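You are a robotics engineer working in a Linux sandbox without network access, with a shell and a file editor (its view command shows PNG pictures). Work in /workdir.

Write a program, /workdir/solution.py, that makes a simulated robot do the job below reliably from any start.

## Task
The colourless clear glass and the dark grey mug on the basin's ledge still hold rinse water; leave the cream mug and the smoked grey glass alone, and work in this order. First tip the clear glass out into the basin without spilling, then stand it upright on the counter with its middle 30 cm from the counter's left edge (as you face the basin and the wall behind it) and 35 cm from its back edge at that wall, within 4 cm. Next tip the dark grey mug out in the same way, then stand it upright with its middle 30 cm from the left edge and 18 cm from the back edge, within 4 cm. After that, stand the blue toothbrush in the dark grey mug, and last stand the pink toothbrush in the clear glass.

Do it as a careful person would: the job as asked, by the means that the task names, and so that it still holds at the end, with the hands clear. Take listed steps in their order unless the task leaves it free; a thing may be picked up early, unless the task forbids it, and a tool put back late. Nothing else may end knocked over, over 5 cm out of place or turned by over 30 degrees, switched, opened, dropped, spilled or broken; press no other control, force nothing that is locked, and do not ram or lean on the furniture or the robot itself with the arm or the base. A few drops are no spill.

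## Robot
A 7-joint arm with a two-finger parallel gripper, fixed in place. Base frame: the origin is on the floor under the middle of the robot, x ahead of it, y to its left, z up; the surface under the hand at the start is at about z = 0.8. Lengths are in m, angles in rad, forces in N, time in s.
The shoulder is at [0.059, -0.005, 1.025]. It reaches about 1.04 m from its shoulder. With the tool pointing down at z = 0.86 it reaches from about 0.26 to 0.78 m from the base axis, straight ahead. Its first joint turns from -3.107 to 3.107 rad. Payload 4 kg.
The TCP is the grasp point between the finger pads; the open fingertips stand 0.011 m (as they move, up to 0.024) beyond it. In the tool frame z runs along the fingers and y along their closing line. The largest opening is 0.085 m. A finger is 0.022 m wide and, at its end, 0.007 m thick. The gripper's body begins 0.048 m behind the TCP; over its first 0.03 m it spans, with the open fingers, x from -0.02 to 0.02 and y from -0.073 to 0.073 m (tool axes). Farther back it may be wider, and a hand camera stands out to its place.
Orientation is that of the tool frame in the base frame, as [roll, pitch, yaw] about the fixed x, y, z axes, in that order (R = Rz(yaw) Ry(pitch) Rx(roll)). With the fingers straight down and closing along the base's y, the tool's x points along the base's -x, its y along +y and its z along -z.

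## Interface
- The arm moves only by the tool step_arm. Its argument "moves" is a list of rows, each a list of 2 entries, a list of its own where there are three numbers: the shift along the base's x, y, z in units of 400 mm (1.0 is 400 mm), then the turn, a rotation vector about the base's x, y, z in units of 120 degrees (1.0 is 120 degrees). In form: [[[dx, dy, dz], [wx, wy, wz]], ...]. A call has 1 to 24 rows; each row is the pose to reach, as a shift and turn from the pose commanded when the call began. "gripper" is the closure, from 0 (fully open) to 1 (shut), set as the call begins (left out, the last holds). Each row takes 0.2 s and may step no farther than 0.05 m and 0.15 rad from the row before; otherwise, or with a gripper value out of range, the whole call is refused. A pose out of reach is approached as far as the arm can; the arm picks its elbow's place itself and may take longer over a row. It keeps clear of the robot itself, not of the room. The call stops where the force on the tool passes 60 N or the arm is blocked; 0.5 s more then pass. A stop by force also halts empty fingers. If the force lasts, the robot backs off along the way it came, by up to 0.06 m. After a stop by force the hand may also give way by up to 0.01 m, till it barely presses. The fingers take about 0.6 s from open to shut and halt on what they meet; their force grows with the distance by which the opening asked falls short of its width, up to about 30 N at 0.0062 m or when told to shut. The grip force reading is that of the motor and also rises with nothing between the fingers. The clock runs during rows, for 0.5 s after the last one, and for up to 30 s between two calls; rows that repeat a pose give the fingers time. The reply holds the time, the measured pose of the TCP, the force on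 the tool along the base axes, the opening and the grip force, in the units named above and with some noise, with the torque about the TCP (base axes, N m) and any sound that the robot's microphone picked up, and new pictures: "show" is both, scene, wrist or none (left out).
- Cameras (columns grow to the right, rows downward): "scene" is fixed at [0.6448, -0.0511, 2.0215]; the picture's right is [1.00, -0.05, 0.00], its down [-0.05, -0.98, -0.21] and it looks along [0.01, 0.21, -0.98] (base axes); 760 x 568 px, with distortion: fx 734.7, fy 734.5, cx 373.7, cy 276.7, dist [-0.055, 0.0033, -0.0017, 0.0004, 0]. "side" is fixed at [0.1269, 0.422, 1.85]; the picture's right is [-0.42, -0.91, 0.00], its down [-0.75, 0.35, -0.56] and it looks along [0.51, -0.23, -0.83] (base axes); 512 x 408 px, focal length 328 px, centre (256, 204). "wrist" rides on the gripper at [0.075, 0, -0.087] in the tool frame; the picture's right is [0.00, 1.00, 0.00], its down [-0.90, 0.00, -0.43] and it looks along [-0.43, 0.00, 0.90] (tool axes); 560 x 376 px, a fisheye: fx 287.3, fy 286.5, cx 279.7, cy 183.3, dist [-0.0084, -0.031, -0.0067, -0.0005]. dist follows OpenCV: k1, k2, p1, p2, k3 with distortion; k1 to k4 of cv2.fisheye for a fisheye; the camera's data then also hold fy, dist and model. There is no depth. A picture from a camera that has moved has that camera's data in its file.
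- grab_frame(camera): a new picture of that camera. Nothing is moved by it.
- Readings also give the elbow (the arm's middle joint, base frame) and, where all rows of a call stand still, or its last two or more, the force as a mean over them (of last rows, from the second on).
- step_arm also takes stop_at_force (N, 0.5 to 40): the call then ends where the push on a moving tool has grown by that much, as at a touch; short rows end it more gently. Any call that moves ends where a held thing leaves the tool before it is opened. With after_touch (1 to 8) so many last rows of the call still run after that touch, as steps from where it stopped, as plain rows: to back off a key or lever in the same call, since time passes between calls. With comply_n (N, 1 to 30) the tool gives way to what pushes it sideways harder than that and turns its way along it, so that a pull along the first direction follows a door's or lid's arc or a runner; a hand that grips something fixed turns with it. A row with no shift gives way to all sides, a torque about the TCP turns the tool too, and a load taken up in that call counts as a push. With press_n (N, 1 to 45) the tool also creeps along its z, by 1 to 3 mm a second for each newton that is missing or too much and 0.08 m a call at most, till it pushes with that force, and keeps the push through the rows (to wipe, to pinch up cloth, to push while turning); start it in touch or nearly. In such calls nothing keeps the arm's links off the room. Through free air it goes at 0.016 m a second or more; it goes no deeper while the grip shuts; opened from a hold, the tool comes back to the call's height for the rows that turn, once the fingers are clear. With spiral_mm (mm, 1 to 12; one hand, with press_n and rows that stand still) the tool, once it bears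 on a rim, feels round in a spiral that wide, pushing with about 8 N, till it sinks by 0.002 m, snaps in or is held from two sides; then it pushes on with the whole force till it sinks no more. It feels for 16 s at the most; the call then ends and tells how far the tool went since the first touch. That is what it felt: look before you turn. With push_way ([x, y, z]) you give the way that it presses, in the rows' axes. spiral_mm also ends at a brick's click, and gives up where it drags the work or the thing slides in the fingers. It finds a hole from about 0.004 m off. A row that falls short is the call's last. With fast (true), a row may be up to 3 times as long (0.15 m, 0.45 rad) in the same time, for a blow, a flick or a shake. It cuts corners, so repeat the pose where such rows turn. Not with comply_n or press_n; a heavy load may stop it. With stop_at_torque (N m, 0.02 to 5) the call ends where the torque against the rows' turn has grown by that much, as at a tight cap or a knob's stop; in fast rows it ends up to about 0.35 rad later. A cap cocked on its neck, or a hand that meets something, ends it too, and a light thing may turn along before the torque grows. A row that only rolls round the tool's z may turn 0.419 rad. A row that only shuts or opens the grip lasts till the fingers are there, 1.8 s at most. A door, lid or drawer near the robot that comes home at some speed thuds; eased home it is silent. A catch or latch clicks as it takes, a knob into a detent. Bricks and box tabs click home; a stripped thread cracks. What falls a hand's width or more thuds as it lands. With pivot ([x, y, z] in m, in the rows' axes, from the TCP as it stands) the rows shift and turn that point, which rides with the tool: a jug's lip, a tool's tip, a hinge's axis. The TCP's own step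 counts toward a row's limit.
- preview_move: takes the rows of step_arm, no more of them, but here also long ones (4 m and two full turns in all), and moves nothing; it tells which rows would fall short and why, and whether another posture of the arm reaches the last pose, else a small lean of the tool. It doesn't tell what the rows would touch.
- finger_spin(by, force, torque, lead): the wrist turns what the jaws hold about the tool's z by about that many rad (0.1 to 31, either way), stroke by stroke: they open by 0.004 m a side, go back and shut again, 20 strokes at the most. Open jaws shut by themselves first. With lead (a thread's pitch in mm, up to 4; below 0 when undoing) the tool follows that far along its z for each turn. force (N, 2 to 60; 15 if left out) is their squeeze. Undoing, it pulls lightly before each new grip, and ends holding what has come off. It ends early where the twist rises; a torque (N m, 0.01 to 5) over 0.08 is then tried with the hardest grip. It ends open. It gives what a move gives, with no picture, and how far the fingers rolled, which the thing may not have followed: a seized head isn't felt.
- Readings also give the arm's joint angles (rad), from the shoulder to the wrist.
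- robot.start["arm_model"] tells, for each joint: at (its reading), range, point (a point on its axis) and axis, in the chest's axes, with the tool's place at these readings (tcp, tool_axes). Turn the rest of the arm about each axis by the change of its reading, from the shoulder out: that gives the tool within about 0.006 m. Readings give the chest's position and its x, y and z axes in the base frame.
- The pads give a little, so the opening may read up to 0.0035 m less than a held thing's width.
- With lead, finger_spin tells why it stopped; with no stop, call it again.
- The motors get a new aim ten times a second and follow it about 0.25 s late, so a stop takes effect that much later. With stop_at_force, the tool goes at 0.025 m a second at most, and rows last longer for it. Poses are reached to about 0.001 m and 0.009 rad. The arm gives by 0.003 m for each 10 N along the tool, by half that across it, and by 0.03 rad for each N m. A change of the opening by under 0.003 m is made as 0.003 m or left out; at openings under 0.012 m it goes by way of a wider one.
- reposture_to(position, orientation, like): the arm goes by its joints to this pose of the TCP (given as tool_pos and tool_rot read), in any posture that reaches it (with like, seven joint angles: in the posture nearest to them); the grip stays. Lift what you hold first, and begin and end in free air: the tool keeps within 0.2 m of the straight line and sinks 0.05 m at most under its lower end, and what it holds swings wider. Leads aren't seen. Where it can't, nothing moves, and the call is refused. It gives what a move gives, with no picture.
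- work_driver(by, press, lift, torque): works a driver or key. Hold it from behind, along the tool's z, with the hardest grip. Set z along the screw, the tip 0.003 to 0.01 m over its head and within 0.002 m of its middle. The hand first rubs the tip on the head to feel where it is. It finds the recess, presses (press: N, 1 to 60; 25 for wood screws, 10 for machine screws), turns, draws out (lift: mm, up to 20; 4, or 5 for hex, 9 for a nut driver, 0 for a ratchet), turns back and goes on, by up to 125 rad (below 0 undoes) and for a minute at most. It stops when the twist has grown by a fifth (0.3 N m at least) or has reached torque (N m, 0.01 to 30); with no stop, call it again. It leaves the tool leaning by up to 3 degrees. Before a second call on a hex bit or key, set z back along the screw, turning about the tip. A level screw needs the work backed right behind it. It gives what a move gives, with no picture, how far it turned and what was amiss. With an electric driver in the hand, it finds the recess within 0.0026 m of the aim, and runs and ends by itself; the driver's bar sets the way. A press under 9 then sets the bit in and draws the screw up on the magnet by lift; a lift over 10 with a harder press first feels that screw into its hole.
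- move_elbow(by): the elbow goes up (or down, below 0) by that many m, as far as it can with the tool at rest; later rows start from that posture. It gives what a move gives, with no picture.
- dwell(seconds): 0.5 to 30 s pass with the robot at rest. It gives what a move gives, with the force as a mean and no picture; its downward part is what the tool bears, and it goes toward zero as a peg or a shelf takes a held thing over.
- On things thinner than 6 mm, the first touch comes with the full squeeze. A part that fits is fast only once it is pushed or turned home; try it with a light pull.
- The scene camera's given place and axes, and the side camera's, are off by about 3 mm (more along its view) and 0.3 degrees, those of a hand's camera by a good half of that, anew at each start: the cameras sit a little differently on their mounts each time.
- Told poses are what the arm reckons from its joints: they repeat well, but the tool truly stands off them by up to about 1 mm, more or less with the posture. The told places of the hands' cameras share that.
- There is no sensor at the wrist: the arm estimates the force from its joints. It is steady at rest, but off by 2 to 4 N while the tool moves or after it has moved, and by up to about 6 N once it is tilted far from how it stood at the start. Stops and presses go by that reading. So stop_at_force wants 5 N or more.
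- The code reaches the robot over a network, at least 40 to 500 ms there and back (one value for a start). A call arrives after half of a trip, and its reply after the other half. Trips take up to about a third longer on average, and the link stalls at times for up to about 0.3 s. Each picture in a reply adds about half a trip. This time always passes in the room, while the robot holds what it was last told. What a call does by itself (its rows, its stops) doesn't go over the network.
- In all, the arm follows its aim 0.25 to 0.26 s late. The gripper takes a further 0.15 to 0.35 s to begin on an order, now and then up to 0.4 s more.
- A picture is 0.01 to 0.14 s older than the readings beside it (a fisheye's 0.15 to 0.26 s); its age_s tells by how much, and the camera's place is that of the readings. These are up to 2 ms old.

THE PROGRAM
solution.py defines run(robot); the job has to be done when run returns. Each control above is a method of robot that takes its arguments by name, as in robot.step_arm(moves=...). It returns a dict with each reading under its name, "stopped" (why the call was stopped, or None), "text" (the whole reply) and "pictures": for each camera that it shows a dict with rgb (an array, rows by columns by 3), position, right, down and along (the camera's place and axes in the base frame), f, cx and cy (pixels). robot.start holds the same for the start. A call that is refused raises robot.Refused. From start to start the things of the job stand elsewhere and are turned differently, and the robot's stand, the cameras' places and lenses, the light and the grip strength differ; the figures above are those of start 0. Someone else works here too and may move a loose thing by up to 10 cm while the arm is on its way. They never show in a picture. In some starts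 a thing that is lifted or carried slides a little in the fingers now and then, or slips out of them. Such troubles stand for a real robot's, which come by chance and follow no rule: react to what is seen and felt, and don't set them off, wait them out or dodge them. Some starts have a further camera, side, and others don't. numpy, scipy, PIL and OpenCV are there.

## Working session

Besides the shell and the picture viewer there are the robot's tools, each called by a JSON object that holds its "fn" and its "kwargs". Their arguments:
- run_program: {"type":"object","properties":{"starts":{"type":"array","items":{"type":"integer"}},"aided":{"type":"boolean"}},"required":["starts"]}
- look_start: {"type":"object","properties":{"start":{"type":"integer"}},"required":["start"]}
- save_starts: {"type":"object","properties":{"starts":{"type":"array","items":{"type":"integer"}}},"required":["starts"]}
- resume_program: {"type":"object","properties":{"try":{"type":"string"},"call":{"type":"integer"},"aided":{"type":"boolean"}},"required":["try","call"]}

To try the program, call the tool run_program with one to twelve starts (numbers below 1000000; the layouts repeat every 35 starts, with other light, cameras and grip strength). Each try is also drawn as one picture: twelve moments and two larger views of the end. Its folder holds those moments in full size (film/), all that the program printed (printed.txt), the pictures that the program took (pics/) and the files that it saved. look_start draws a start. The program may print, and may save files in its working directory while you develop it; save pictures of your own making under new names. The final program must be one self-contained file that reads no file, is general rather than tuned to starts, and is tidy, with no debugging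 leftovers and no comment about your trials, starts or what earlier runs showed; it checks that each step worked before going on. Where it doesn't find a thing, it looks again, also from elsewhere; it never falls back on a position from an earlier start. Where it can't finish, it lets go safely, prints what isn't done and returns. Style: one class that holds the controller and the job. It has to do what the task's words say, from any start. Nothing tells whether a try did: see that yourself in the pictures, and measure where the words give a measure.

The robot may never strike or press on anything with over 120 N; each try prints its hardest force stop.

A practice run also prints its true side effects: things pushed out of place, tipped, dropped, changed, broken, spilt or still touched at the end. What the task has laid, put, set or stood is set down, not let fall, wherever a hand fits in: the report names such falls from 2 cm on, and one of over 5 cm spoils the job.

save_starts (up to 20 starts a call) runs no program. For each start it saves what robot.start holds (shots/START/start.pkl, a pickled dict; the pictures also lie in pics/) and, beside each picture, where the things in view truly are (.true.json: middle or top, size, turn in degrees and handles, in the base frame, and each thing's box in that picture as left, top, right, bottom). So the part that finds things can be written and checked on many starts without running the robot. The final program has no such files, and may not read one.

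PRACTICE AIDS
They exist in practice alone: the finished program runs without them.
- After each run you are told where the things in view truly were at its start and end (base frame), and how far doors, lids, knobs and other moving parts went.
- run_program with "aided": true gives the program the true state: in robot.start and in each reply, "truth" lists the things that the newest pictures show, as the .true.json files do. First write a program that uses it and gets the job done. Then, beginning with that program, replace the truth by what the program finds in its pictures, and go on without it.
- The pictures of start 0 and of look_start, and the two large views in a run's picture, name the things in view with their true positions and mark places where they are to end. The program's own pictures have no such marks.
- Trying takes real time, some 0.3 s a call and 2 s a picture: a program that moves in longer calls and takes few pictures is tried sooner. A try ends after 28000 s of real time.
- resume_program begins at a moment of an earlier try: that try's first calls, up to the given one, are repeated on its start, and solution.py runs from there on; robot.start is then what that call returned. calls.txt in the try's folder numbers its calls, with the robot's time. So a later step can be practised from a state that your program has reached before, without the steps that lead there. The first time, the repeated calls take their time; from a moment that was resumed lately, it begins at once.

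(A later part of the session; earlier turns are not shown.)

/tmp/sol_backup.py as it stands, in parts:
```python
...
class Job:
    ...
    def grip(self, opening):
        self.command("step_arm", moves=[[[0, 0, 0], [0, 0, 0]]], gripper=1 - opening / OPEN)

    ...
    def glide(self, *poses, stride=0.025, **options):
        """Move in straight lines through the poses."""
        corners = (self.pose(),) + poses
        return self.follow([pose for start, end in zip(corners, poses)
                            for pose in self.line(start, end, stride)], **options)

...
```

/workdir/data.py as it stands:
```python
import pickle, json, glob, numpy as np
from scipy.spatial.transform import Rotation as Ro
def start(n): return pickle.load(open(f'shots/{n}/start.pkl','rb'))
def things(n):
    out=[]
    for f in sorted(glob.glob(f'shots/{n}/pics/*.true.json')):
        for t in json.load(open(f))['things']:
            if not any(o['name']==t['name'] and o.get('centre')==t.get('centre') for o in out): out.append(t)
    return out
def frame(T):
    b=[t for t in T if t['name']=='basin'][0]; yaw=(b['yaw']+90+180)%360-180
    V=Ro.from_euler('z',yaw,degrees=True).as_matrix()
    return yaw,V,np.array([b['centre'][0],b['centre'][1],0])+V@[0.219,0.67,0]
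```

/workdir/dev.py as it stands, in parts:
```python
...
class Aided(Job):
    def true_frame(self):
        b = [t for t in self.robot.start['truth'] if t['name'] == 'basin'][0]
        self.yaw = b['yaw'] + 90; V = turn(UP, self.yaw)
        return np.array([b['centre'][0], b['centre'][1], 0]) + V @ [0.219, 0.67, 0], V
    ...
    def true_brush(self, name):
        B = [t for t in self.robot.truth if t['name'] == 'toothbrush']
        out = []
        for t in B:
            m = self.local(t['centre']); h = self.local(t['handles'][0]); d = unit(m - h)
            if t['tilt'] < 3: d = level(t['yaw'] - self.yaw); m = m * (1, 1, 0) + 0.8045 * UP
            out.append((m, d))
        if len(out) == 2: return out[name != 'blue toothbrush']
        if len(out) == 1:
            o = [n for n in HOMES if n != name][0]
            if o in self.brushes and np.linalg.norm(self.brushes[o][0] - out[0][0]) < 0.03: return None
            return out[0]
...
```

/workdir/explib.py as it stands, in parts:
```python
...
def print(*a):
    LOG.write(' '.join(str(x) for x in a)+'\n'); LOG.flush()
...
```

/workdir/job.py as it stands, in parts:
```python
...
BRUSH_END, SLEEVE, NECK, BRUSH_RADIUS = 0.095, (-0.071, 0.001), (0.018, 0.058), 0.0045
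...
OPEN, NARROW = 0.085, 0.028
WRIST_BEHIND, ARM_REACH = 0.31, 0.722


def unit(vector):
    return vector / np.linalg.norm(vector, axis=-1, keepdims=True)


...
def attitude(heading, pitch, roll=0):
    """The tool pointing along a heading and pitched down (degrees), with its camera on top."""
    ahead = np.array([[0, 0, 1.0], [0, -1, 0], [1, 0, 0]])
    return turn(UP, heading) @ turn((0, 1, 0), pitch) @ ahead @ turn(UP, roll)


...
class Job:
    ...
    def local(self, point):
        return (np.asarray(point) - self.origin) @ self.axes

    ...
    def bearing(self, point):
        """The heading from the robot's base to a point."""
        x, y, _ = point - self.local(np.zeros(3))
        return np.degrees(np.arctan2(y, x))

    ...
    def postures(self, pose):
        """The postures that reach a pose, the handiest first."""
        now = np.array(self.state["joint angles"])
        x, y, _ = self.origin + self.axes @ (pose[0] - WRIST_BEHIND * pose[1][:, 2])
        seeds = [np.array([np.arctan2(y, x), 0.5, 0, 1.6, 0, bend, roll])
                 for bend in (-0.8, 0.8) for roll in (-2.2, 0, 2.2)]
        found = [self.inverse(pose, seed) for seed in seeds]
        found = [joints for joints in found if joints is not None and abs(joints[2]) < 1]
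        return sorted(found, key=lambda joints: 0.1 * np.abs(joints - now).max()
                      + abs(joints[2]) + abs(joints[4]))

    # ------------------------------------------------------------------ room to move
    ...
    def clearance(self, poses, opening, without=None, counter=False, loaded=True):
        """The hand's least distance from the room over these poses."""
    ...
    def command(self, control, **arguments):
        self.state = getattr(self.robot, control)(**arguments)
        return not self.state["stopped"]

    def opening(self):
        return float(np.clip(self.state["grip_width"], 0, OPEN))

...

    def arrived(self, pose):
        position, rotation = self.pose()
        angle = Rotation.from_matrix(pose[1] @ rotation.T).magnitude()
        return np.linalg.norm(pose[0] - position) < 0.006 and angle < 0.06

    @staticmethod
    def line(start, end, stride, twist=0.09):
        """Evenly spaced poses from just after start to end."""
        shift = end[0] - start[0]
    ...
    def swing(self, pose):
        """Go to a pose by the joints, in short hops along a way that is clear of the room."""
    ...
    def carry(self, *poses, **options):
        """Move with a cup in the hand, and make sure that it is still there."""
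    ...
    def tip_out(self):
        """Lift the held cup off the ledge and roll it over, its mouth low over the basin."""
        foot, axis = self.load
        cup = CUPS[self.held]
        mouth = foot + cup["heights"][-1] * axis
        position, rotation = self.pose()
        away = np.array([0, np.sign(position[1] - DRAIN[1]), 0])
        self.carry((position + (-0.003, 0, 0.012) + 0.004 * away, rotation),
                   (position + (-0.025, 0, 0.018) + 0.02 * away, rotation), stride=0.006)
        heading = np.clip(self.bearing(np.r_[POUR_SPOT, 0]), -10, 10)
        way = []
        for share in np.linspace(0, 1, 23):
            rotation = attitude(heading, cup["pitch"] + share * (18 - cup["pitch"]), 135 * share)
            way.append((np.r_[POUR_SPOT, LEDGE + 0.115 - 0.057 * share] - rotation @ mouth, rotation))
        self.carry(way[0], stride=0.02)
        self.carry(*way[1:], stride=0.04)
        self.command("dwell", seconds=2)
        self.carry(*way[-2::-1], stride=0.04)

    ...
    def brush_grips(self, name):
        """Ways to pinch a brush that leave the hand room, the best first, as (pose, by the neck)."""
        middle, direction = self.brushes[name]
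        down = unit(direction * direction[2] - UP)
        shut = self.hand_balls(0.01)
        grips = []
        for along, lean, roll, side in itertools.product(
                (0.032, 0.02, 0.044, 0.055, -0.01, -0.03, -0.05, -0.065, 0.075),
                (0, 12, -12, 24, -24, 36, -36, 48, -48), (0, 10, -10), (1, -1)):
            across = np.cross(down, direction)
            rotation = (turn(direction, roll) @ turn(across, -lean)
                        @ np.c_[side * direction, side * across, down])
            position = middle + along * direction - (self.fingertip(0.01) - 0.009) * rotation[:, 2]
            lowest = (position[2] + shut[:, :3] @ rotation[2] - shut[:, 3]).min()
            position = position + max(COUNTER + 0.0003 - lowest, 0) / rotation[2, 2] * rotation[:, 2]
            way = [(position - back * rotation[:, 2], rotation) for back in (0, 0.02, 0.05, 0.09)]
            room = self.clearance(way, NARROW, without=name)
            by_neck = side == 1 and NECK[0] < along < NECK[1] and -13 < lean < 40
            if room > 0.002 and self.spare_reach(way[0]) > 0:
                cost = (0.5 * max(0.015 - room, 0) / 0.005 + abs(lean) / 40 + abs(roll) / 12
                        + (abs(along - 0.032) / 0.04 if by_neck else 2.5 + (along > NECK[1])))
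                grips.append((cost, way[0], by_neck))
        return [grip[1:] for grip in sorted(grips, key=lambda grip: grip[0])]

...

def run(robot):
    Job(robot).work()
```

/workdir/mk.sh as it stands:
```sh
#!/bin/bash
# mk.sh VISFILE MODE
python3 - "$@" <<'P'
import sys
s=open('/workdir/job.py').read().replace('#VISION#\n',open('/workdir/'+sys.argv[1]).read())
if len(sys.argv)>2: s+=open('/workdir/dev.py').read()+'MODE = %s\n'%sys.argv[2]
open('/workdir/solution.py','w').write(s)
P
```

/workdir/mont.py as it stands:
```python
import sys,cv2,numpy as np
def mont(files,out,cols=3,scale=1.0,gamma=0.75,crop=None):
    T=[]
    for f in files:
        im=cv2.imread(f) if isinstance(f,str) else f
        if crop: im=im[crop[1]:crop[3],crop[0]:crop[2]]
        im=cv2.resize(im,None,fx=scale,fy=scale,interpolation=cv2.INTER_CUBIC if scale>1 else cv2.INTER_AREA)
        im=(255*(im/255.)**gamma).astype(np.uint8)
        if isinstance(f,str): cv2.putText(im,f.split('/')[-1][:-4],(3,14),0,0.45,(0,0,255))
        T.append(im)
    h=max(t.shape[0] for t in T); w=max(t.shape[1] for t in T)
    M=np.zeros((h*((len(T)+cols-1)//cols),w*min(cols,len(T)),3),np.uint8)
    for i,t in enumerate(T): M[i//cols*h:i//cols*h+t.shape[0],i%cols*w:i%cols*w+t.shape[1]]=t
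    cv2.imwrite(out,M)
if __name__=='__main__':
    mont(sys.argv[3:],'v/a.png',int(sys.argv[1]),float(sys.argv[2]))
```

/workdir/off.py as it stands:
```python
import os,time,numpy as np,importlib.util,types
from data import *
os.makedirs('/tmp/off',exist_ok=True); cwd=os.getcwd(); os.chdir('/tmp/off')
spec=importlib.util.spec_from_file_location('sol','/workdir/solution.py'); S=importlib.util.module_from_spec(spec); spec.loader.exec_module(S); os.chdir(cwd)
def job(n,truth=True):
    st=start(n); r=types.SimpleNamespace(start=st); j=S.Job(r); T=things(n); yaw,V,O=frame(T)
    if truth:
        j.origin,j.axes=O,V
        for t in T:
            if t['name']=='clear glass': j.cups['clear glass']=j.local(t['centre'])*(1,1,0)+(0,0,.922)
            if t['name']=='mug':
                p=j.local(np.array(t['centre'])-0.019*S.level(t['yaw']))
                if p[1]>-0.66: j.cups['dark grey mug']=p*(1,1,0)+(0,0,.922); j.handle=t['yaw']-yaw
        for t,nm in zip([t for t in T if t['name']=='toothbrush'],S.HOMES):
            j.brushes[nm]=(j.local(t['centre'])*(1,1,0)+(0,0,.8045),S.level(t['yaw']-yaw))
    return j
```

```bash
cd /workdir && python3 - <<'E'
s=open('job.py').read()
def rep(a,b):
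    global s
    assert s.count(a)==1,(s.count(a),a); s=s.replace(a,b)
rep('''        return sorted(found, key=lambda joints: 0.1 * np.abs(joints - now).max()
                      + abs(joints[2]) + abs(joints[4]))
''','''        flat = pose[1][2, 2] > -0.5  # a flat hand pours best with its wrist bent upward
        return sorted(found, key=lambda joints: 0.1 * np.abs(joints - now).max()
                      + abs(joints[2]) + abs(joints[4]) + 2 * (flat and joints[5] > 0))
''')
rep('''    def arrived(self, pose):
        position, rotation = self.pose()
        angle = Rotation.from_matrix(pose[1] @ rotation.T).magnitude()
        return np.linalg.norm(pose[0] - position) < 0.006 and angle < 0.06
''','''    def arrived(self, pose):
        """Whether the tool is at this pose; an arm that lags under a load is given time."""
        if np.linalg.norm(pose[0] - self.pose()[0]) > 0.003:
            self.command("dwell", seconds=1)
        position, rotation = self.pose()
        angle = Rotation.from_matrix(pose[1] @ rotation.T).magnitude()
        return np.linalg.norm(pose[0] - position) < 0.006 and angle < 0.06
''')
rep('''        self.carry((position + (-0.003, 0, 0.012) + 0.004 * away, rotation),
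                   (position + (-0.025, 0, 0.018) + 0.02 * away, rotation), stride=0.006)
''','''        self.carry((position + (-0.003, 0, 0.012) + 0.004 * away, rotation), stride=0.004)
        self.carry((position + (-0.025, 0, 0.018) + 0.02 * away, rotation), stride=0.007)
''')
rep("by_neck = side == 1 and NECK[0] < along < NECK[1] and -13 < lean < 40","by_neck = side == 1 and NECK[0] < along < NECK[1] and -13 < lean < 25 and roll == 0")
rep("WRIST_BEHIND, ARM_REACH = 0.31, 0.722\n","WRIST_BEHIND, ARM_REACH = 0.31, 0.722\nWRIST_CAMERA = np.array([0.075, 0, -0.087])\n")
open('job.py','w').write(s)
E
cat > vis_stub.py <<'E'

    def picture(self, camera="wrist"):
        self.command("dwell", seconds=0.5)
        return self.robot.grab_frame(camera=camera)["pictures"][camera]

    def look_at(self, point, aside, dip, distance):
        heading = self.bearing(point) + aside
        rotation = attitude(heading, dip - 20)
        eye = point - distance * attitude(heading, dip)[:, 2]
        pose = eye - rotation @ WRIST_CAMERA, rotation
        if self.clearance([pose], self.opening(), counter=True) > 0.02 and self.swing(pose):
            return self.picture()
        return None

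E
python3 - <<'E'
s=open('/workdir/dev.py').read()
s=s.replace("def run(robot):","""class Collect(Aided):
    def work(self):
        self.origin, self.axes = self.true_frame()
        self.look_at(np.array([-0.3, -0.4, 0.86]), 0, 55, 0.45)
        self.look_at(np.array([-0.07, -0.67, 0.95]), 0, 45, 0.36)
        self.look_at(np.array([-0.07, -0.53, 0.95]), 5, 50, 0.28)
        self.look_at(np.array([-0.07, -0.53, 0.95]), -25, 50, 0.28)
        self.picture('scene')
        self.look_at(np.array([-0.55, -0.3, 0.8]), 0, 80, 0.42)
def run(robot):""")
s=s.replace("m = self.local(t['centre']); h = self.local(t['handles'][0]); d = unit(m - h)","m = self.local(t['centre']); h = self.local(t['handles'][0]); d = unit(m - h); self.raw = (m, h)")
open('/workdir/dev.py','w').write(s)
E
./mk.sh vis_stub.py Collect; python3 -c "
from data import *
print([t for t in things(12) if t['name']=='toothbrush'][0])"
```

```text
{'name': 'toothbrush', 'centre': [0.482, 0.195, 0.808], 'size': [0.19, 0.015, 0.017], 'yaw': -37.0, 'tilt': 0, 'foot_top_z': [0.8, 0.817], 'handles': [[0.452, 0.218, 0.804]], 'box': [432, 307, 455, 405]}
```

{"fn": "run_program", "kwargs": {"starts": [2,5,7,9,10,13,14,15,16,18,21,30], "aided": true}}

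```text
start 2: the program ran to its end; ended at 39 s after 25 calls; force stops 0; side effects: none; picture: runs/010_start2/film.png
truly, at the start (base frame, m): clear glass middle [0.937, 0.163, 0.965], turned -90.0 degrees; basin middle [0.781, 0.0, 0.861], turned -90.0 degrees; left counter top top [0.73, 0.41, 0.8], turned -90.0 degrees; mug middle [0.947, 0.063, 0.966], turned -40.0 degrees; toothbrush middle [0.497, 0.267, 0.808], turned 178.0 degrees; toothbrush middle [0.376, 0.442, 0.808], turned -23.0 degrees
truly, at the end (base frame, m): clear glass middle [0.937, 0.163, 0.965], turned -90.0 degrees; basin middle [0.781, 0.0, 0.861], turned -90.0 degrees; left counter top top [0.73, 0.41, 0.8], turned -90.0 degrees; mug middle [0.947, 0.063, 0.966], turned -40.0 degrees; toothbrush middle [0.497, 0.267, 0.808], turned 178.0 degrees; toothbrush middle [0.376, 0.442, 0.808], turned -23.0 degrees; hairbrush middle [0.526, 0.613, 0.82], turned -42.0 degrees; top left vanity drawer middle [0.4, 0.46, 0.678], slid to 0.0 (shut 0.0, open 0.465)
truly, parts that move: tap lever turns from 0 (shut) to 24 (open) degrees: -0 at the start, -0 to -0 on the way, -0 at the end; tap heat collar turns from -45 (shut) to 45 (open) degrees: -33 at the start, -33 to -33 on the way, -33 at the end; pop-up plug slides from 0 (shut) to 11 (open) mm: -0 at the start, -0 to -0 on the way, -0 at the end; top left vanity drawer slides from 0 (shut) to 465 (open) mm: 0 at the start, 0 to 0 on the way, 0 at the end

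start 5: the program ran to its end; ended at 35 s after 23 calls; force stops 0; side effects: none; picture: runs/010_start5/film.png
truly, at the start (base frame, m): clear glass middle [0.948, 0.107, 0.965], turned 86.0 degrees; basin middle [0.781, -0.1, 0.861], turned -90.0 degrees; left counter top top [0.73, 0.31, 0.8], turned -90.0 degrees; mug middle [0.947, -0.037, 0.966], turned -40.0 degrees; toothbrush middle [0.448, 0.023, 0.808], turned 75.0 degrees; toothbrush middle [0.361, 0.317, 0.808], turned 131.0 degrees
truly, at the end (base frame, m): clear glass middle [0.948, 0.107, 0.965], turned 86.0 degrees; basin middle [0.781, -0.1, 0.861], turned -90.0 degrees; left counter top top [0.73, 0.31, 0.8], turned -90.0 degrees; mug middle [0.947, -0.037, 0.966], turned -40.0 degrees; toothbrush middle [0.448, 0.023, 0.808], turned 75.0 degrees; toothbrush middle [0.361, 0.317, 0.808], turned 131.0 degrees; hairbrush middle [0.526, 0.513, 0.82], turned -42.0 degrees
truly, parts that move: tap lever turns from 0 (shut) to 24 (open) degrees: -0 at the start, -0 to -0 on the way, -0 at the end; tap heat collar turns from -45 (shut) to 45 (open) degrees: -33 at the start, -33 to -33 on the way, -33 at the end; pop-up plug slides from 0 (shut) to 11 (open) mm: -0 at the start, -0 to -0 on the way, -0 at the end

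start 7: the program ran to its end; ended at 34 s after 23 calls; force stops 0; side effects: none; picture: runs/010_start7/film.png
truly, at the start (base frame, m): clear glass middle [0.937, 0.063, 0.965], turned -90.0 degrees; basin middle [0.781, -0.1, 0.861], turned -90.0 degrees; left counter top top [0.73, 0.31, 0.8], turned -90.0 degrees; mug middle [0.947, -0.037, 0.966], turned -40.0 degrees; toothbrush middle [0.475, 0.163, 0.808], turned -3.0 degrees; toothbrush middle [0.401, 0.298, 0.808], turned 72.0 degrees
truly, at the end (base frame, m): clear glass middle [0.937, 0.063, 0.965], turned -90.0 degrees; basin middle [0.781, -0.1, 0.861], turned -90.0 degrees; left counter top top [0.73, 0.31, 0.8], turned -90.0 degrees; mug middle [0.947, -0.037, 0.966], turned -40.0 degrees; toothbrush middle [0.475, 0.163, 0.808], turned -3.0 degrees; toothbrush middle [0.401, 0.298, 0.808], turned 72.0 degrees; hairbrush middle [0.526, 0.513, 0.82], turned -42.0 degrees
truly, parts that move: tap lever turns from 0 (shut) to 24 (open) degrees: -0 at the start, -0 to -0 on the way, -0 at the end; tap heat collar turns from -45 (shut) to 45 (open) degrees: -33 at the start, -33 to -33 on the way, -33 at the end; pop-up plug slides from 0 (shut) to 11 (open) mm: -0 at the start, -0 to -0 on the way, -0 at the end

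start 9: the program ran to its end; ended at 37 s after 23 calls; force stops 0; side effects: none; picture: runs/010_start9/film.png
truly, at the start (base frame, m): clear glass middle [0.937, 0.113, 0.965], turned -90.0 degrees; basin middle [0.781, -0.05, 0.861], turned -90.0 degrees; left counter top top [0.73, 0.36, 0.8], turned -90.0 degrees; mug middle [0.947, 0.013, 0.966], turned -40.0 degrees; toothbrush middle [0.446, 0.216, 0.808], turned 77.0 degrees; toothbrush middle [0.396, 0.401, 0.808], turned 9.0 degrees
truly, at the end (base frame, m): clear glass middle [0.937, 0.113, 0.965], turned -90.0 degrees; basin middle [0.781, -0.05, 0.861], turned -90.0 degrees; left counter top top [0.73, 0.36, 0.8], turned -90.0 degrees; mug middle [0.947, 0.013, 0.966], turned -40.0 degrees; toothbrush middle [0.446, 0.216, 0.808], turned 77.0 degrees; toothbrush middle [0.396, 0.401, 0.808], turned 9.0 degrees; hairbrush middle [0.526, 0.563, 0.82], turned -42.0 degrees; top left vanity drawer middle [0.4, 0.41, 0.678], slid to 0.0 (shut 0.0, open 0.465)
truly, parts that move: tap lever turns from 0 (shut) to 24 (open) degrees: -0 at the start, -0 to -0 on the way, -0 at the end; tap heat collar turns from -45 (shut) to 45 (open) degrees: -33 at the start, -33 to -33 on the way, -33 at the end; pop-up plug slides from 0 (shut) to 11 (open) mm: -0 at the start, -0 to -0 on the way, -0 at the end; top left vanity drawer slides from 0 (shut) to 465 (open) mm: 0 at the start, 0 to 0 on the way, 0 at the end

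start 10: the program ran to its end; ended at 44 s after 22 calls; force stops 1, the hardest at 61 N; side effects: none; picture: runs/010_start10/film.png
truly, at the start (base frame, m): clear glass middle [0.989, -0.247, 0.965], turned 116.0 degrees; basin middle [0.831, -0.45, 0.861], turned -90.0 degrees; left counter top top [0.78, -0.04, 0.8], turned -90.0 degrees; mug middle [0.997, -0.387, 0.966], turned -40.0 degrees; toothbrush middle [0.481, -0.187, 0.808], turned -166.0 degrees; toothbrush middle [0.424, 0.001, 0.808], turned 43.0 degrees
truly, at the end (base frame, m): clear glass middle [0.989, -0.247, 0.965], turned 116.0 degrees; basin middle [0.831, -0.45, 0.861], turned -90.0 degrees; left counter top top [0.78, -0.04, 0.8], turned -90.0 degrees; mug middle [0.997, -0.387, 0.966], turned -40.0 degrees; toothbrush middle [0.481, -0.187, 0.808], turned -166.0 degrees; toothbrush middle [0.424, 0.001, 0.808], turned 43.0 degrees; hairbrush middle [0.576, 0.163, 0.82], turned -42.0 degrees
truly, parts that move: tap lever turns from 0 (shut) to 24 (open) degrees: -0 at the start, -0 to -0 on the way, -0 at the end; pop-up plug slides from 0 (shut) to 11 (open) mm: -0 at the start, -0 to -0 on the way, -0 at the end; tap heat collar turns from -45 (shut) to 45 (open) degrees: -33 at the start, -33 to -33 on the way, -33 at the end

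start 13: the program ran to its end; ended at 39 s after 23 calls; force stops 0; side effects: none; picture: runs/010_start13/film.png
truly, at the start (base frame, m): clear glass middle [0.96, 0.108, 0.965], turned -96.0 degrees; basin middle [0.781, -0.1, 0.861], turned -90.0 degrees; left counter top top [0.73, 0.31, 0.8], turned -90.0 degrees; mug middle [0.947, -0.037, 0.966], turned -40.0 degrees; toothbrush middle [0.497, 0.167, 0.808], turned 5.0 degrees; toothbrush middle [0.402, 0.257, 0.808], turned -144.0 degrees
truly, at the end (base frame, m): clear glass middle [0.96, 0.108, 0.965], turned -96.0 degrees; basin middle [0.781, -0.1, 0.861], turned -90.0 degrees; left counter top top [0.73, 0.31, 0.8], turned -90.0 degrees; mug middle [0.947, -0.037, 0.966], turned -40.0 degrees; toothbrush middle [0.497, 0.167, 0.808], turned 5.0 degrees; toothbrush middle [0.402, 0.257, 0.808], turned -144.0 degrees; hairbrush middle [0.526, 0.513, 0.82], turned -42.0 degrees
truly, parts that move: tap lever turns from 0 (shut) to 24 (open) degrees: -0 at the start, -0 to -0 on the way, -0 at the end; tap heat collar turns from -45 (shut) to 45 (open) degrees: -33 at the start, -33 to -33 on the way, -33 at the end; pop-up plug slides from 0 (shut) to 11 (open) mm: -0 at the start, -0 to -0 on the way, -0 at the end

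start 14: the program ran to its end; ended at 41 s after 25 calls; force stops 0; side effects: none; picture: runs/010_start14/film.png
truly, at the start (base frame, m): clear glass middle [0.944, 0.208, 0.965], turned -128.0 degrees; basin middle [0.781, 0.0, 0.861], turned -90.0 degrees; left counter top top [0.73, 0.41, 0.8], turned -90.0 degrees; mug middle [0.947, 0.063, 0.966], turned -40.0 degrees; toothbrush middle [0.503, 0.295, 0.808], turned -147.0 degrees; toothbrush middle [0.375, 0.341, 0.808], turned 95.0 degrees
truly, at the end (base frame, m): clear glass middle [0.944, 0.208, 0.965], turned -128.0 degrees; basin middle [0.781, 0.0, 0.861], turned -90.0 degrees; left counter top top [0.73, 0.41, 0.8], turned -90.0 degrees; mug middle [0.947, 0.063, 0.966], turned -40.0 degrees; toothbrush middle [0.503, 0.295, 0.808], turned -147.0 degrees; toothbrush middle [0.375, 0.341, 0.808], turned 95.0 degrees; hairbrush middle [0.526, 0.613, 0.82], turned -42.0 degrees
truly, parts that move: tap lever turns from 0 (shut) to 24 (open) degrees: -0 at the start, -0 to -0 on the way, -0 at the end; tap heat collar turns from -45 (shut) to 45 (open) degrees: -33 at the start, -33 to -33 on the way, -33 at the end; pop-up plug slides from 0 (shut) to 11 (open) mm: -0 at the start, -0 to -0 on the way, -0 at the end

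start 15: the program ran to its end; ended at 47 s after 25 calls; force stops 1, the hardest at 60 N; side effects: none; picture: runs/010_start15/film.png
truly, at the start (base frame, m): clear glass middle [0.988, -0.141, 0.965], turned -80.0 degrees; basin middle [0.831, -0.35, 0.861], turned -90.0 degrees; left counter top top [0.78, 0.06, 0.8], turned -90.0 degrees; mug middle [0.997, -0.287, 0.966], turned -40.0 degrees; toothbrush middle [0.576, -0.077, 0.808], turned -168.0 degrees; toothbrush middle [0.408, -0.083, 0.808], turned 87.0 degrees
truly, at the end (base frame, m): clear glass middle [0.988, -0.141, 0.965], turned -80.0 degrees; basin middle [0.831, -0.35, 0.861], turned -90.0 degrees; left counter top top [0.78, 0.06, 0.8], turned -90.0 degrees; mug middle [0.997, -0.287, 0.966], turned -40.0 degrees; toothbrush middle [0.576, -0.077, 0.808], turned -168.0 degrees; toothbrush middle [0.408, -0.083, 0.808], turned 87.0 degrees; hairbrush middle [0.576, 0.263, 0.82], turned -42.0 degrees
truly, parts that move: tap lever turns from 0 (shut) to 24 (open) degrees: -0 at the start, -0 to -0 on the way, -0 at the end; tap heat collar turns from -45 (shut) to 45 (open) degrees: -33 at the start, -33 to -33 on the way, -33 at the end; pop-up plug slides from 0 (shut) to 11 (open) mm: -0 at the start, -0 to -0 on the way, -0 at the end

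start 16: the program ran to its end; ended at 62 s after 29 calls; force stops 0; side effects: none; picture: runs/010_start16/film.png
truly, at the start (base frame, m): clear glass middle [0.207, -0.956, 0.965], turned 82.0 degrees; basin middle [0.0, -0.781, 0.861], turned 180.0 degrees; left counter top top [0.41, -0.73, 0.8], turned 180.0 degrees; mug middle [0.055, -0.926, 0.966], turned 175.0 degrees; toothbrush middle [0.174, -0.49, 0.808], turned 149.0 degrees; toothbrush middle [0.445, -0.404, 0.808], turned 116.0 degrees
truly, at the end (base frame, m): clear glass middle [0.207, -0.956, 0.965], turned 82.0 degrees; basin middle [0.0, -0.781, 0.861], turned 180.0 degrees; left counter top top [0.41, -0.73, 0.8], turned 180.0 degrees; mug middle [0.055, -0.926, 0.966], turned 175.0 degrees; toothbrush middle [0.174, -0.49, 0.808], turned 149.0 degrees; toothbrush middle [0.445, -0.404, 0.808], turned 116.0 degrees; hairbrush middle [0.613, -0.526, 0.82], turned -132.0 degrees
truly, parts that move: tap lever turns from 0 (shut) to 24 (open) degrees: -0 at the start, -0 to -0 on the way, -0 at the end; pop-up plug slides from 0 (shut) to 11 (open) mm: -0 at the start, -0 to -0 on the way, -0 at the end; tap heat collar turns from -45 (shut) to 45 (open) degrees: -33 at the start, -33 to -33 on the way, -33 at the end

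start 18: the program ran to its end; ended at 36 s after 23 calls; force stops 0; side effects: none; picture: runs/010_start18/film.png
truly, at the start (base frame, m): clear glass middle [0.937, 0.063, 0.965], turned -90.0 degrees; basin middle [0.781, -0.1, 0.861], turned -90.0 degrees; left counter top top [0.73, 0.31, 0.8], turned -90.0 degrees; mug middle [0.947, -0.037, 0.966], turned -40.0 degrees; toothbrush middle [0.488, 0.11, 0.808], turned -10.0 degrees; toothbrush middle [0.399, 0.275, 0.808], turned 105.0 degrees
truly, at the end (base frame, m): clear glass middle [0.937, 0.063, 0.965], turned -90.0 degrees; basin middle [0.781, -0.1, 0.861], turned -90.0 degrees; left counter top top [0.73, 0.31, 0.8], turned -90.0 degrees; mug middle [0.947, -0.037, 0.966], turned -40.0 degrees; toothbrush middle [0.488, 0.11, 0.808], turned -10.0 degrees; toothbrush middle [0.399, 0.275, 0.808], turned 105.0 degrees; hairbrush middle [0.526, 0.513, 0.82], turned -42.0 degrees
truly, parts that move: pop-up plug slides from 0 (shut) to 11 (open) mm: -0 at the start, -0 to -0 on the way, -0 at the end; tap lever turns from 0 (shut) to 24 (open) degrees: -0 at the start, -0 to -0 on the way, -0 at the end; tap heat collar turns from -45 (shut) to 45 (open) degrees: -33 at the start, -33 to -33 on the way, -33 at the end

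start 21: the program ran to its end; ended at 44 s after 23 calls; force stops 0; side effects: none; picture: runs/010_start21/film.png
truly, at the start (base frame, m): clear glass middle [0.955, 0.156, 0.965], turned 83.0 degrees; basin middle [0.781, -0.05, 0.861], turned -90.0 degrees; left counter top top [0.73, 0.36, 0.8], turned -90.0 degrees; mug middle [0.947, 0.013, 0.966], turned -40.0 degrees; toothbrush middle [0.488, 0.23, 0.808], turned 16.0 degrees; toothbrush middle [0.393, 0.346, 0.808], turned -180.0 degrees
truly, at the end (base frame, m): clear glass middle [0.955, 0.156, 0.965], turned 83.0 degrees; basin middle [0.781, -0.05, 0.861], turned -90.0 degrees; left counter top top [0.73, 0.36, 0.8], turned -90.0 degrees; mug middle [0.947, 0.013, 0.966], turned -40.0 degrees; toothbrush middle [0.488, 0.23, 0.808], turned 16.0 degrees; toothbrush middle [0.393, 0.346, 0.808], turned -180.0 degrees; hairbrush middle [0.526, 0.563, 0.82], turned -42.0 degrees
truly, parts that move: tap lever turns from 0 (shut) to 24 (open) degrees: -0 at the start, -0 to -0 on the way, -0 at the end; pop-up plug slides from 0 (shut) to 11 (open) mm: -0 at the start, -0 to -0 on the way, -0 at the end; tap heat collar turns from -45 (shut) to 45 (open) degrees: -33 at the start, -33 to -33 on the way, -33 at the end

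start 30: the program ran to its end; ended at 41 s after 23 calls; force stops 0; side effects: none; picture: runs/010_start30/film.png
truly, at the start (base frame, m): clear glass middle [0.943, 0.103, 0.965], turned -160.0 degrees; basin middle [0.781, -0.1, 0.861], turned -90.0 degrees; left counter top top [0.73, 0.31, 0.8], turned -90.0 degrees; mug middle [0.947, -0.037, 0.966], turned -40.0 degrees; toothbrush middle [0.458, 0.071, 0.808], turned -162.0 degrees; toothbrush middle [0.392, 0.339, 0.808], turned 150.0 degrees; towel middle [0.322, -0.4, 0.81], its own corners [[0.232, -0.211, 0.808], [0.192, -0.573, 0.809], [0.432, -0.581, 0.805], [0.431, -0.216, 0.804]], 46% lying open
truly, at the end (base frame, m): clear glass middle [0.943, 0.103, 0.965], turned -160.0 degrees; basin middle [0.781, -0.1, 0.861], turned -90.0 degrees; left counter top top [0.73, 0.31, 0.8], turned -90.0 degrees; mug middle [0.947, -0.037, 0.966], turned -40.0 degrees; toothbrush middle [0.458, 0.071, 0.808], turned -162.0 degrees; toothbrush middle [0.392, 0.339, 0.808], turned 150.0 degrees; hairbrush middle [0.526, 0.513, 0.82], turned -42.0 degrees
truly, parts that move: tap lever turns from 0 (shut) to 24 (open) degrees: -0 at the start, -0 to -0 on the way, -0 at the end; pop-up plug slides from 0 (shut) to 11 (open) mm: -0 at the start, -0 to -0 on the way, -0 at the end; tap heat collar turns from -45 (shut) to 45 (open) degrees: -33 at the start, -33 to -33 on the way, -33 at the end
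```

```bash
cd /workdir && for n in 10 15 16; do echo == $n; grep -v dwell runs/010_start$n/log.txt | cut -c1-250; done; ls runs/010_start10/film
```

```text
== 10
1 look_at/swing t4 [-0.619 -0.383  1.142] F [-1 -2 -1] w85.1 q [-0.  -0.   0.4  1.6 -0.   1.2 -1.7] ez1.45 
2 look_at/swing t7 [-0.552 -0.369  1.116] F [-1  0 -2] w85.1 q [ 0.  -0.1  0.4  1.9 -0.1  0.7 -0.8] ez1.44 
3 look_at/swing t10 [-0.524 -0.347  1.117] F [-1 -1 -2] w85.1 q [ 0.  -0.1  0.3  2.2 -0.1  0.1  0.1] ez1.44 
4 look_at/picture t12 [-0.524 -0.346  1.117] F [-1 -1 -1] w85.1 q [ 0.  -0.1  0.3  2.2 -0.1  0.1  0.1] ez1.44 
5 look_at/picture pic wrist
6 look_at/swing t15 [-0.422 -0.428  1.147] F [ 1 -1 -1] w85.1 q [-0.1  0.1  0.2  1.9  0.4  0.1 -0.4] ez1.44 
7 look_at/swing t17 [-0.327 -0.502  1.145] F [ 1  0 -2] w85.1 q [-0.3  0.4  0.1  1.6  0.4 -0.  -0.3] ez1.42 
8 look_at/swing t22 [-0.259 -0.583  1.1  ] F [ 1 -1 -2] w85.1 q [-0.4  0.6  0.1  1.4  1.5 -0.1 -1.5] ez1.36 
9 look_at/picture t23 [-0.259 -0.583  1.1  ] F [ 1 -1 -2] w85.1 q [-0.4  0.6  0.1  1.4  1.5 -0.1 -1.5] ez1.36 
10 look_at/picture pic wrist
11 look_at/swing t25 [-0.209 -0.499  1.055] F [ 1 -1 -1] w85.1 q [-0.4  0.7  0.1  1.3  2.  -0.2 -2. ] ez1.34 
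12 look_at/picture t26 [-0.209 -0.499  1.056] F [ 1 -1 -1] w85.1 q [-0.4  0.7  0.1  1.3  2.  -0.2 -2. ] ez1.34 
13 look_at/picture pic wrist
14 look_at/swing t29 [-0.157 -0.429  1.108] F [ 1  0 -3] w85.1 q [-0.3  0.7  0.   1.2  1.4 -0.3 -1.3] ez1.33 
15 look_at/swing t32 [-0.121 -0.398  1.182] F [ 1  0 -2] w85.1 q [-0.3  0.8  0.   1.2  0.7 -0.4 -0.7] ez1.33 
16 look_at/swing t35 [-0.117 -0.39   1.183] F [-2 -1 -2] w86.3 q [-0.3  0.8 -0.1  1.2  0.2 -0.5 -0.2] ez1.31 ['stops so far: 1, the hardest at 61 N', 'stopped: the force on the tool passed its limit at 61 N (the readings are from after the s']
17 picture t36 [-0.118 -0.39   1.182] F [-2  0 -2] w86.3 q [-0.3  0.8 -0.1  1.3  0.2 -0.5 -0.2] ez1.31 ['stops so far: 1, the hardest at 61 N']
18 picture pic scene
19 look_at/swing t40 [-0.324 -0.36   1.176] F [ 2 -2  0] w85.1 q [-0.3  0.3 -0.1  1.6  0.1  0.2 -0.1] ez1.43 ['stops so far: 1, the hardest at 61 N']
20 look_at/swing t42 [-0.643 -0.285  1.101] F [ 1 -2 -2] w85.1 q [-0.2 -0.3  0.   2.  -0.   0.8  0.1] ez1.43 ['stops so far: 1, the hardest at 61 N']
21 look_at/picture t44 [-0.643 -0.285  1.101] F [ 1 -2 -2] w85.1 q [-0.2 -0.3  0.   2.  -0.   0.8  0.1] ez1.43 ['stops so far: 1, the hardest at 61 N']
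22 look_at/picture pic wrist
cpu 0.572648872
== 15
1 look_at/swing t3 [-0.627 -0.299  1.189] F [1 1 0] w85.3 q [ 1.2 -0.4  0.8  1.7  0.3  1.3  1.8] ez1.42 
2 look_at/swing t7 [-0.566 -0.299  1.162] F [2 3 0] w85.3 q [ 0.6 -0.3  0.5  1.9  0.2  0.7  0.9] ez1.43 
3 look_at/swing t10 [-0.528 -0.375  1.117] F [3 3 0] w85.3 q [-0.  -0.2  0.1  2.2  0.   0.1 -0. ] ez1.44 
4 look_at/picture t11 [-0.529 -0.375  1.117] F [3 3 0] w85.3 q [-0.  -0.2  0.1  2.2  0.   0.1 -0. ] ez1.44 
5 look_at/picture pic wrist
6 look_at/swing t13 [-0.379 -0.464  1.133] F [ 4  5 -1] w85.3 q [-0.2  0.2 -0.   1.9 -0.   0.   0.1] ez1.44 
7 look_at/swing t15 [-0.265 -0.6    1.1  ] F [ 4  4 -1] w85.3 q [-0.4  0.6 -0.1  1.5 -0.  -0.1  0.1] ez1.38 
8 look_at/picture t16 [-0.265 -0.6    1.1  ] F [ 4  4 -1] w85.3 q [-0.4  0.6 -0.1  1.5 -0.  -0.1  0.1] ez1.38 
9 look_at/picture pic wrist
10 look_at/swing t19 [-0.238 -0.576  1.101] F [4 3 0] w85.3 q [-0.4  0.6 -0.1  1.5  0.5 -0.1 -0.4] ez1.37 
11 look_at/swing t22 [-0.218 -0.542  1.087] F [ 4  4 -1] w85.3 q [-0.3  0.6  0.1  1.4  1.2 -0.2 -1.2] ez1.36 
12 look_at/swing t24 [-0.211 -0.512  1.056] F [4 2 0] w85.3 q [-0.3  0.7  0.1  1.4  1.8 -0.2 -1.7] ez1.36 
13 look_at/picture t25 [-0.211 -0.512  1.056] F [4 2 0] w85.3 q [-0.3  0.7  0.1  1.4  1.8 -0.2 -1.7] ez1.36 
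14 look_at/picture pic wrist
15 look_at/swing t29 [-0.168 -0.446  1.104] F [ 5  3 -1] w85.3 q [-0.2  0.7 -0.   1.4  1.1 -0.2 -1.1] ez1.35 
16 look_at/swing t31 [-0.135 -0.417  1.168] F [ 5  5 -1] w85.3 q [-0.2  0.7  0.   1.3  0.6 -0.4 -0.6] ez1.34 
17 look_at/swing t34 [-0.124 -0.416  1.198] F [-10  14 -16] w86.4 q [-0.1  0.7 -0.   1.3  0.  -0.5 -0.1] ez1.34 
18 look_at/swing t36 [-0.133 -0.416  1.196] F [-29  33  -7] w85.6 q [-0.1  0.7 -0.1  1.3 -0.5 -0.5  0.4] ez1.34 
19 look_at/swing t38 [-0.139 -0.438  1.19 ] F [ 2  6 -2] w85.6 q [-0.   0.7 -0.1  1.3 -0.9 -0.5  0.7] ez1.34 ['stops so far: 1, the hardest at 60 N', 'stopped: the force on the tool passed its limit at 60 N (the readings are from after the s']
20 picture t40 [-0.139 -0.438  1.19 ] F [ 2  6 -2] w85.6 q [-0.   0.7 -0.1  1.3 -0.9 -0.5  0.7] ez1.34 ['stops so far: 1, the hardest at 60 N']
21 picture pic scene
22 look_at/swing t43 [-0.322 -0.279  1.204] F [ 5  4 -2] w85.3 q [ 0.   0.2 -0.   1.7 -0.5  0.2  0.4] ez1.44 ['stops so far: 1, the hardest at 60 N']
23 look_at/swing t46 [-0.645 -0.304  1.101] F [3 3 1] w85.3 q [ 0.  -0.3 -0.   2.  -0.   0.9  0. ] ez1.43 ['stops so far: 1, the hardest at 60 N']
24 look_at/picture t47 [-0.644 -0.304  1.101] F [3 3 1] w85.3 q [ 0.  -0.3 -0.   2.  -0.   0.9  0. ] ez1.43 ['stops so far: 1, the hardest at 60 N']
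25 look_at/picture pic wrist
cpu 0.589443107
== 16
1 look_at/swing t4 [-0.577 -0.452  1.197] F [ 1 -2 -2] w85.2 q [-1.3  0.1  0.2  1.4 -0.4  1.4 -0.8] ez1.44 
2 look_at/swing t7 [-0.529 -0.41   1.171] F [ 0 -3  0] w85.2 q [-1.3  0.   0.1  1.7 -0.7  0.8  0.2] ez1.45 
3 look_at/swing t11 [-0.514 -0.483  1.117] F [ 0 -2  0] w85.2 q [-1.2 -0.1  0.2  2.1 -1.   0.2  1.1] ez1.44 
4 look_at/picture t12 [-0.514 -0.483  1.117] F [ 0 -2  0] w85.2 q [-1.2 -0.1  0.2  2.1 -1.   0.2  1.1] ez1.44 
5 look_at/picture pic wrist
6 look_at/swing t16 [-0.389 -0.575  1.103] F [ 2 -1  1] w85.2 q [-1.6  0.2 -0.1  1.9 -0.4  0.   0.5] ez1.44 
7 look_at/swing t18 [-0.277 -0.67   1.1  ] F [ 0 -2  1] w85.2 q [-1.9  0.5 -0.3  1.7  0.  -0.1  0.1] ez1.40 
8 look_at/picture t20 [-0.278 -0.67   1.1  ] F [ 0 -2  1] w85.2 q [-1.9  0.5 -0.3  1.7  0.  -0.1  0.1] ez1.40 
9 look_at/picture pic wrist
10 look_at/swing t23 [-0.25  -0.637  1.169] F [ 2 -3  2] w85.2 q [-1.8  0.4 -0.2  1.6  0.6 -0.2 -0.5] ez1.41 
11 look_at/swing t26 [-0.227 -0.596  1.157] F [ 2 -2  1] w85.2 q [-1.7  0.5 -0.1  1.5  1.2 -0.2 -1. ] ez1.39 
12 look_at/swing t29 [-0.208 -0.563  1.056] F [ 2 -1  0] w85.2 q [-1.5  0.6  0.1  1.4  1.7 -0.3 -1.6] ez1.36 
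13 look_at/picture t30 [-0.208 -0.564  1.056] F [ 2 -1  0] w85.2 q [-1.5  0.6  0.1  1.4  1.7 -0.3 -1.6] ez1.36 
14 look_at/picture pic wrist
15 look_at/swing t33 [-0.183 -0.5    1.112] F [ 1 -1  0] w85.2 q [-1.5  0.7  0.1  1.4  1.1 -0.3 -1. ] ez1.36 
16 look_at/swing t36 [-0.162 -0.473  1.172] F [ 1 -3  1] w85.2 q [-1.5  0.7  0.   1.4  0.5 -0.4 -0.5] ez1.35 
17 look_at/swing t39 [-0.148 -0.483  1.206] F [ 1 -2  2] w85.2 q [-1.4  0.7  0.   1.3 -0.1 -0.4  0. ] ez1.35 
18 look_at/swing t42 [-0.147 -0.507  1.198] F [ 1 -2  4] w85.2 q [-1.3  0.7  0.1  1.3 -0.7 -0.5  0.5] ez1.34 
19 look_at/swing t45 [-0.165 -0.519  1.142] F [2 1 3] w85.2 q [-1.3  0.7  0.   1.3 -1.3 -0.5  1.1] ez1.34 
20 look_at/swing t47 [-0.206 -0.489  1.056] F [ 2 -2 -2] w85.2 q [-1.3  0.7 -0.1  1.2 -1.8 -0.6  1.6] ez1.34 
21 look_at/picture t49 [-0.206 -0.489  1.056] F [ 2 -2 -2] w85.2 q [-1.3  0.7 -0.1  1.2 -1.8 -0.6  1.6] ez1.34 
22 look_at/picture pic wrist
23 picture t51 [-0.206 -0.489  1.056] F [ 2 -2 -2] w85.2 q [-1.3  0.7 -0.1  1.2 -1.8 -0.6  1.6] ez1.34 
24 picture pic scene
25 look_at/swing t54 [-0.269 -0.325  1.191] F [ 1 -2  0] w85.2 q [-1.2  0.5 -0.1  1.4 -1.3 -0.2  1.1] ez1.40 
26 look_at/swing t57 [-0.45  -0.25   1.179] F [ 1 -3 -1] w85.2 q [-1.1  0.2 -0.   1.6 -0.7  0.3  0.7] ez1.43 
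27 look_at/swing t60 [-0.623 -0.36   1.102] F [ 2 -2 -1] w85.2 q [-1.  -0.   0.   1.8 -0.1  0.8  0.2] ez1.45 
28 look_at/picture t61 [-0.623 -0.36   1.101] F [ 2 -2 -1] w85.2 q [-1.  -0.   0.   1.8 -0.1  0.8  0.2] ez1.45 
29 look_at/picture pic wrist
cpu 0.587299499
00_0s.png
01_7s.png
02_7s.png
03_15s.png
04_22s.png
05_29s.png
06_29s.png
07_35s.png
08_37s.png
09_42s.png
10_42s.png
11_44s.png
```

```bash
cd /workdir && python3 mont.py 2 0.8 runs/010_start10/film/07_35s.png runs/010_start15/film/0[78]*.png shots/12/pics/000_side.png
```

```text
(no output)
```

View /workdir/v/a.png

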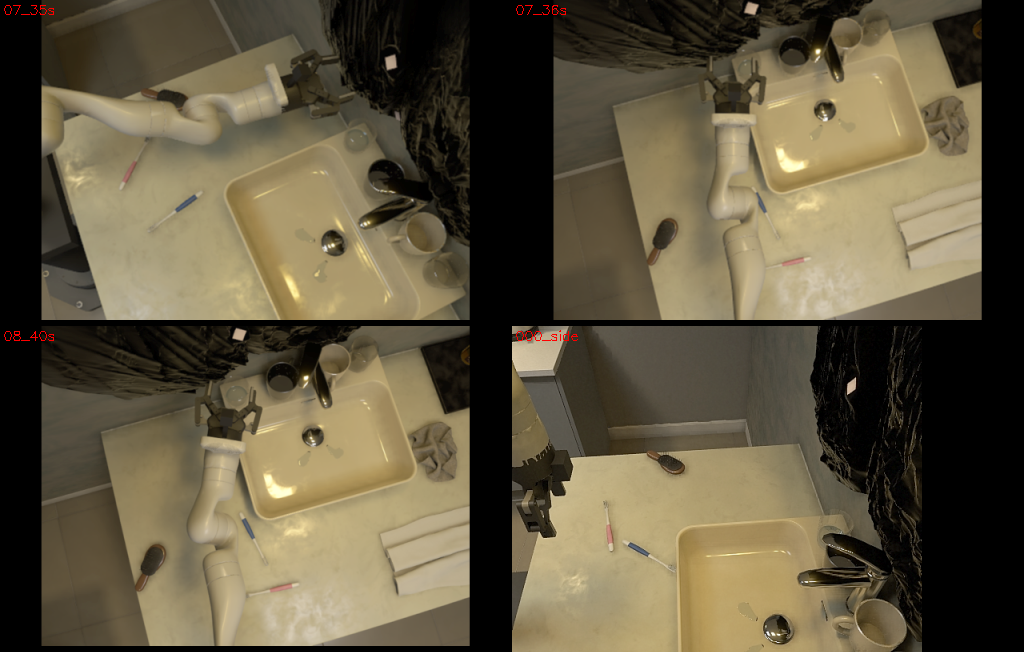

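```bash
cd /workdir
sed -n '60,72p' runs/008_start12/calls.txt; grep -n "settle_cup" runs/008_start12/log.txt | cut -c1-100; grep -c REFUSED runs/008_start12/log.txt
python3 - <<'E'
s=open('/workdir/dev.py').read()
s=s.replace("def run(robot):","""class Probe(Aided):
    def work(self):
        self.origin, self.axes = np.array([1.0, 0.62, 0]), np.eye(3)
        self.swing((np.array([-0.3, -0.48, 1.06]), attitude(0, 21)))
        for y, h in ((-0.45, 0), (-0.5, -30), (-0.56, -20)):
            for z in (0.97, 1.0, 1.03, 1.06):
                R = attitude(h, 21)
                self.glide((np.array([-0.18, y, z]), R)); self.glide((np.array([-0.14 if z > 0.98 else -0.08, y, z]), R))
                self.glide((np.array([-0.03, y, z]), R), stride=0.005, stop_at_force=6)
                print('open', y, h, z, self.pose()[0], self.state['stopped'] and 1)
                self.glide((np.array([-0.18, y, z]), R))
        self.grip(0)
        for y in (-0.55, -0.42, -0.28, -0.15):
            for z in (1.08, 1.14, 1.2, 1.3):
                R = attitude(0, 5)
                self.glide((np.array([-0.24, y, z]), R))
                self.glide((np.array([-0.03, y, z]), R), stride=0.006, stop_at_force=6)
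                print('shut', y, z, self.pose()[0], self.state['stopped'] and 1)
                self.glide((np.array([-0.24, y, z]), R))
def run(robot):""")
open('/workdir/dev.py','w').write(s)
E
./mk.sh vis_stub.py Probe
```

```text
60 153.4 s grab_frame
61 154.8 s step_arm
62 157.2 s step_arm
63 158.4 s step_arm
64 160.5 s step_arm
65 164.3 s reposture_to
66 166.7 s reposture_to
67 169.2 s reposture_to
68 171.7 s reposture_to
69 171.9 s grab_frame
70 175.2 s step_arm
71 175.3 s grab_frame
72 176.5 s step_arm
28:24 settle_cup/picture pic wrist
56:49 settle_cup/picture pic wrist
0
```

{"fn": "resume_program", "kwargs": {"try": "008_start12", "call": 50, "aided": true}}

```text
start 12: the program ran to its end; ended at 459 s after 112 calls; force stops 0; side effects: none; picture: runs/011_start12/film.png
truly, at the start (base frame, m): clear glass middle [0.937, 0.113, 0.965], turned -90.0 degrees; basin middle [0.781, -0.05, 0.861], turned -90.0 degrees; left counter top top [0.73, 0.36, 0.8], turned -90.0 degrees; mug middle [0.947, 0.013, 0.966], turned -40.0 degrees; toothbrush middle [0.482, 0.195, 0.808], turned -37.0 degrees; toothbrush middle [0.361, 0.31, 0.808], turned 101.0 degrees
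truly, at the end (base frame, m): clear glass middle [0.644, 0.308, 0.843], turned -29.0 degrees; basin middle [0.781, -0.05, 0.861], turned -90.0 degrees; left counter top top [0.73, 0.36, 0.8], turned -90.0 degrees; mug middle [0.837, 0.323, 0.844], turned -28.0 degrees; toothbrush middle [0.482, 0.195, 0.808], turned -37.0 degrees; toothbrush middle [0.361, 0.31, 0.808], turned 101.0 degrees
truly, parts that move: tap lever turns from 0 (shut) to 24 (open) degrees: -0 at the start, -0 to -0 on the way, -0 at the end; tap heat collar turns from -45 (shut) to 45 (open) degrees: -33 at the start, -33 to -33 on the way, -33 at the end; pop-up plug slides from 0 (shut) to 11 (open) mm: -0 at the start, -0 to -0 on the way, -0 at the end
open -0.45 0 0.97 [-0.0295 -0.4497  0.97  ] None
open -0.45 0 1.0 [-0.0299 -0.449   0.9996] None
open -0.45 0 1.03 [-0.0428 -0.4499  1.03  ] 1
open -0.45 0 1.06 [-0.0564 -0.4498  1.0602] 1
open -0.5 -30 0.97 [-0.0358 -0.5014  0.9701] 1
open -0.5 -30 1.0 [-0.0361 -0.5005  0.9994] 1
open -0.5 -30 1.03 [-0.041  -0.5007  1.0299] 1
open -0.5 -30 1.06 [-0.0601 -0.5004  1.0616] 1
open -0.56 -20 0.97 [-0.0299 -0.5599  0.9709] None
open -0.56 -20 1.0 [-0.0305 -0.5603  0.9995] None
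open -0.56 -20 1.03 [-0.0302 -0.5582  1.0315] None
open -0.56 -20 1.06 [-0.0294 -0.5606  1.0601] None
shut -0.55 1.08 [-0.0479 -0.5491  1.0792] 1
shut -0.55 1.14 [-0.0698 -0.5503  1.1406] 1
shut -0.55 1.2 [-0.0765 -0.5494  1.1998] 1
shut -0.55 1.3 [-0.0908 -0.5507  1.2985] 1
shut -0.42 1.08 [-0.0775 -0.42    1.0794] 1
shut -0.42 1.14 [-0.1094 -0.4207  1.1397] 1
shut -0.42 1.2 [-0.138  -0.4197  1.2009] 1
shut -0.42 1.3 [-0.1349 -0.42    1.2999] 1
shut -0.28 1.08 [-0.0828 -0.2791  1.0802] 1
shut -0.28 1.14 [-0.1019 -0.2791  1.1405] 1
shut -0.28 1.2 [-0.1219 -0.2801  1.2002] 1
shut -0.28 1.3 [-0.1334 -0.2797  1.2991] 1
shut -0.15 1.08 [-0.0713 -0.1507  1.0797] None
shut -0.15 1.14 [-0.0832 -0.1509  1.1401] None
shut -0.15 1.2 [-0.1025 -0.1516  1.2005] None
shut -0.15 1.3 [-0.1516 -0.1511  1.3002] None
```

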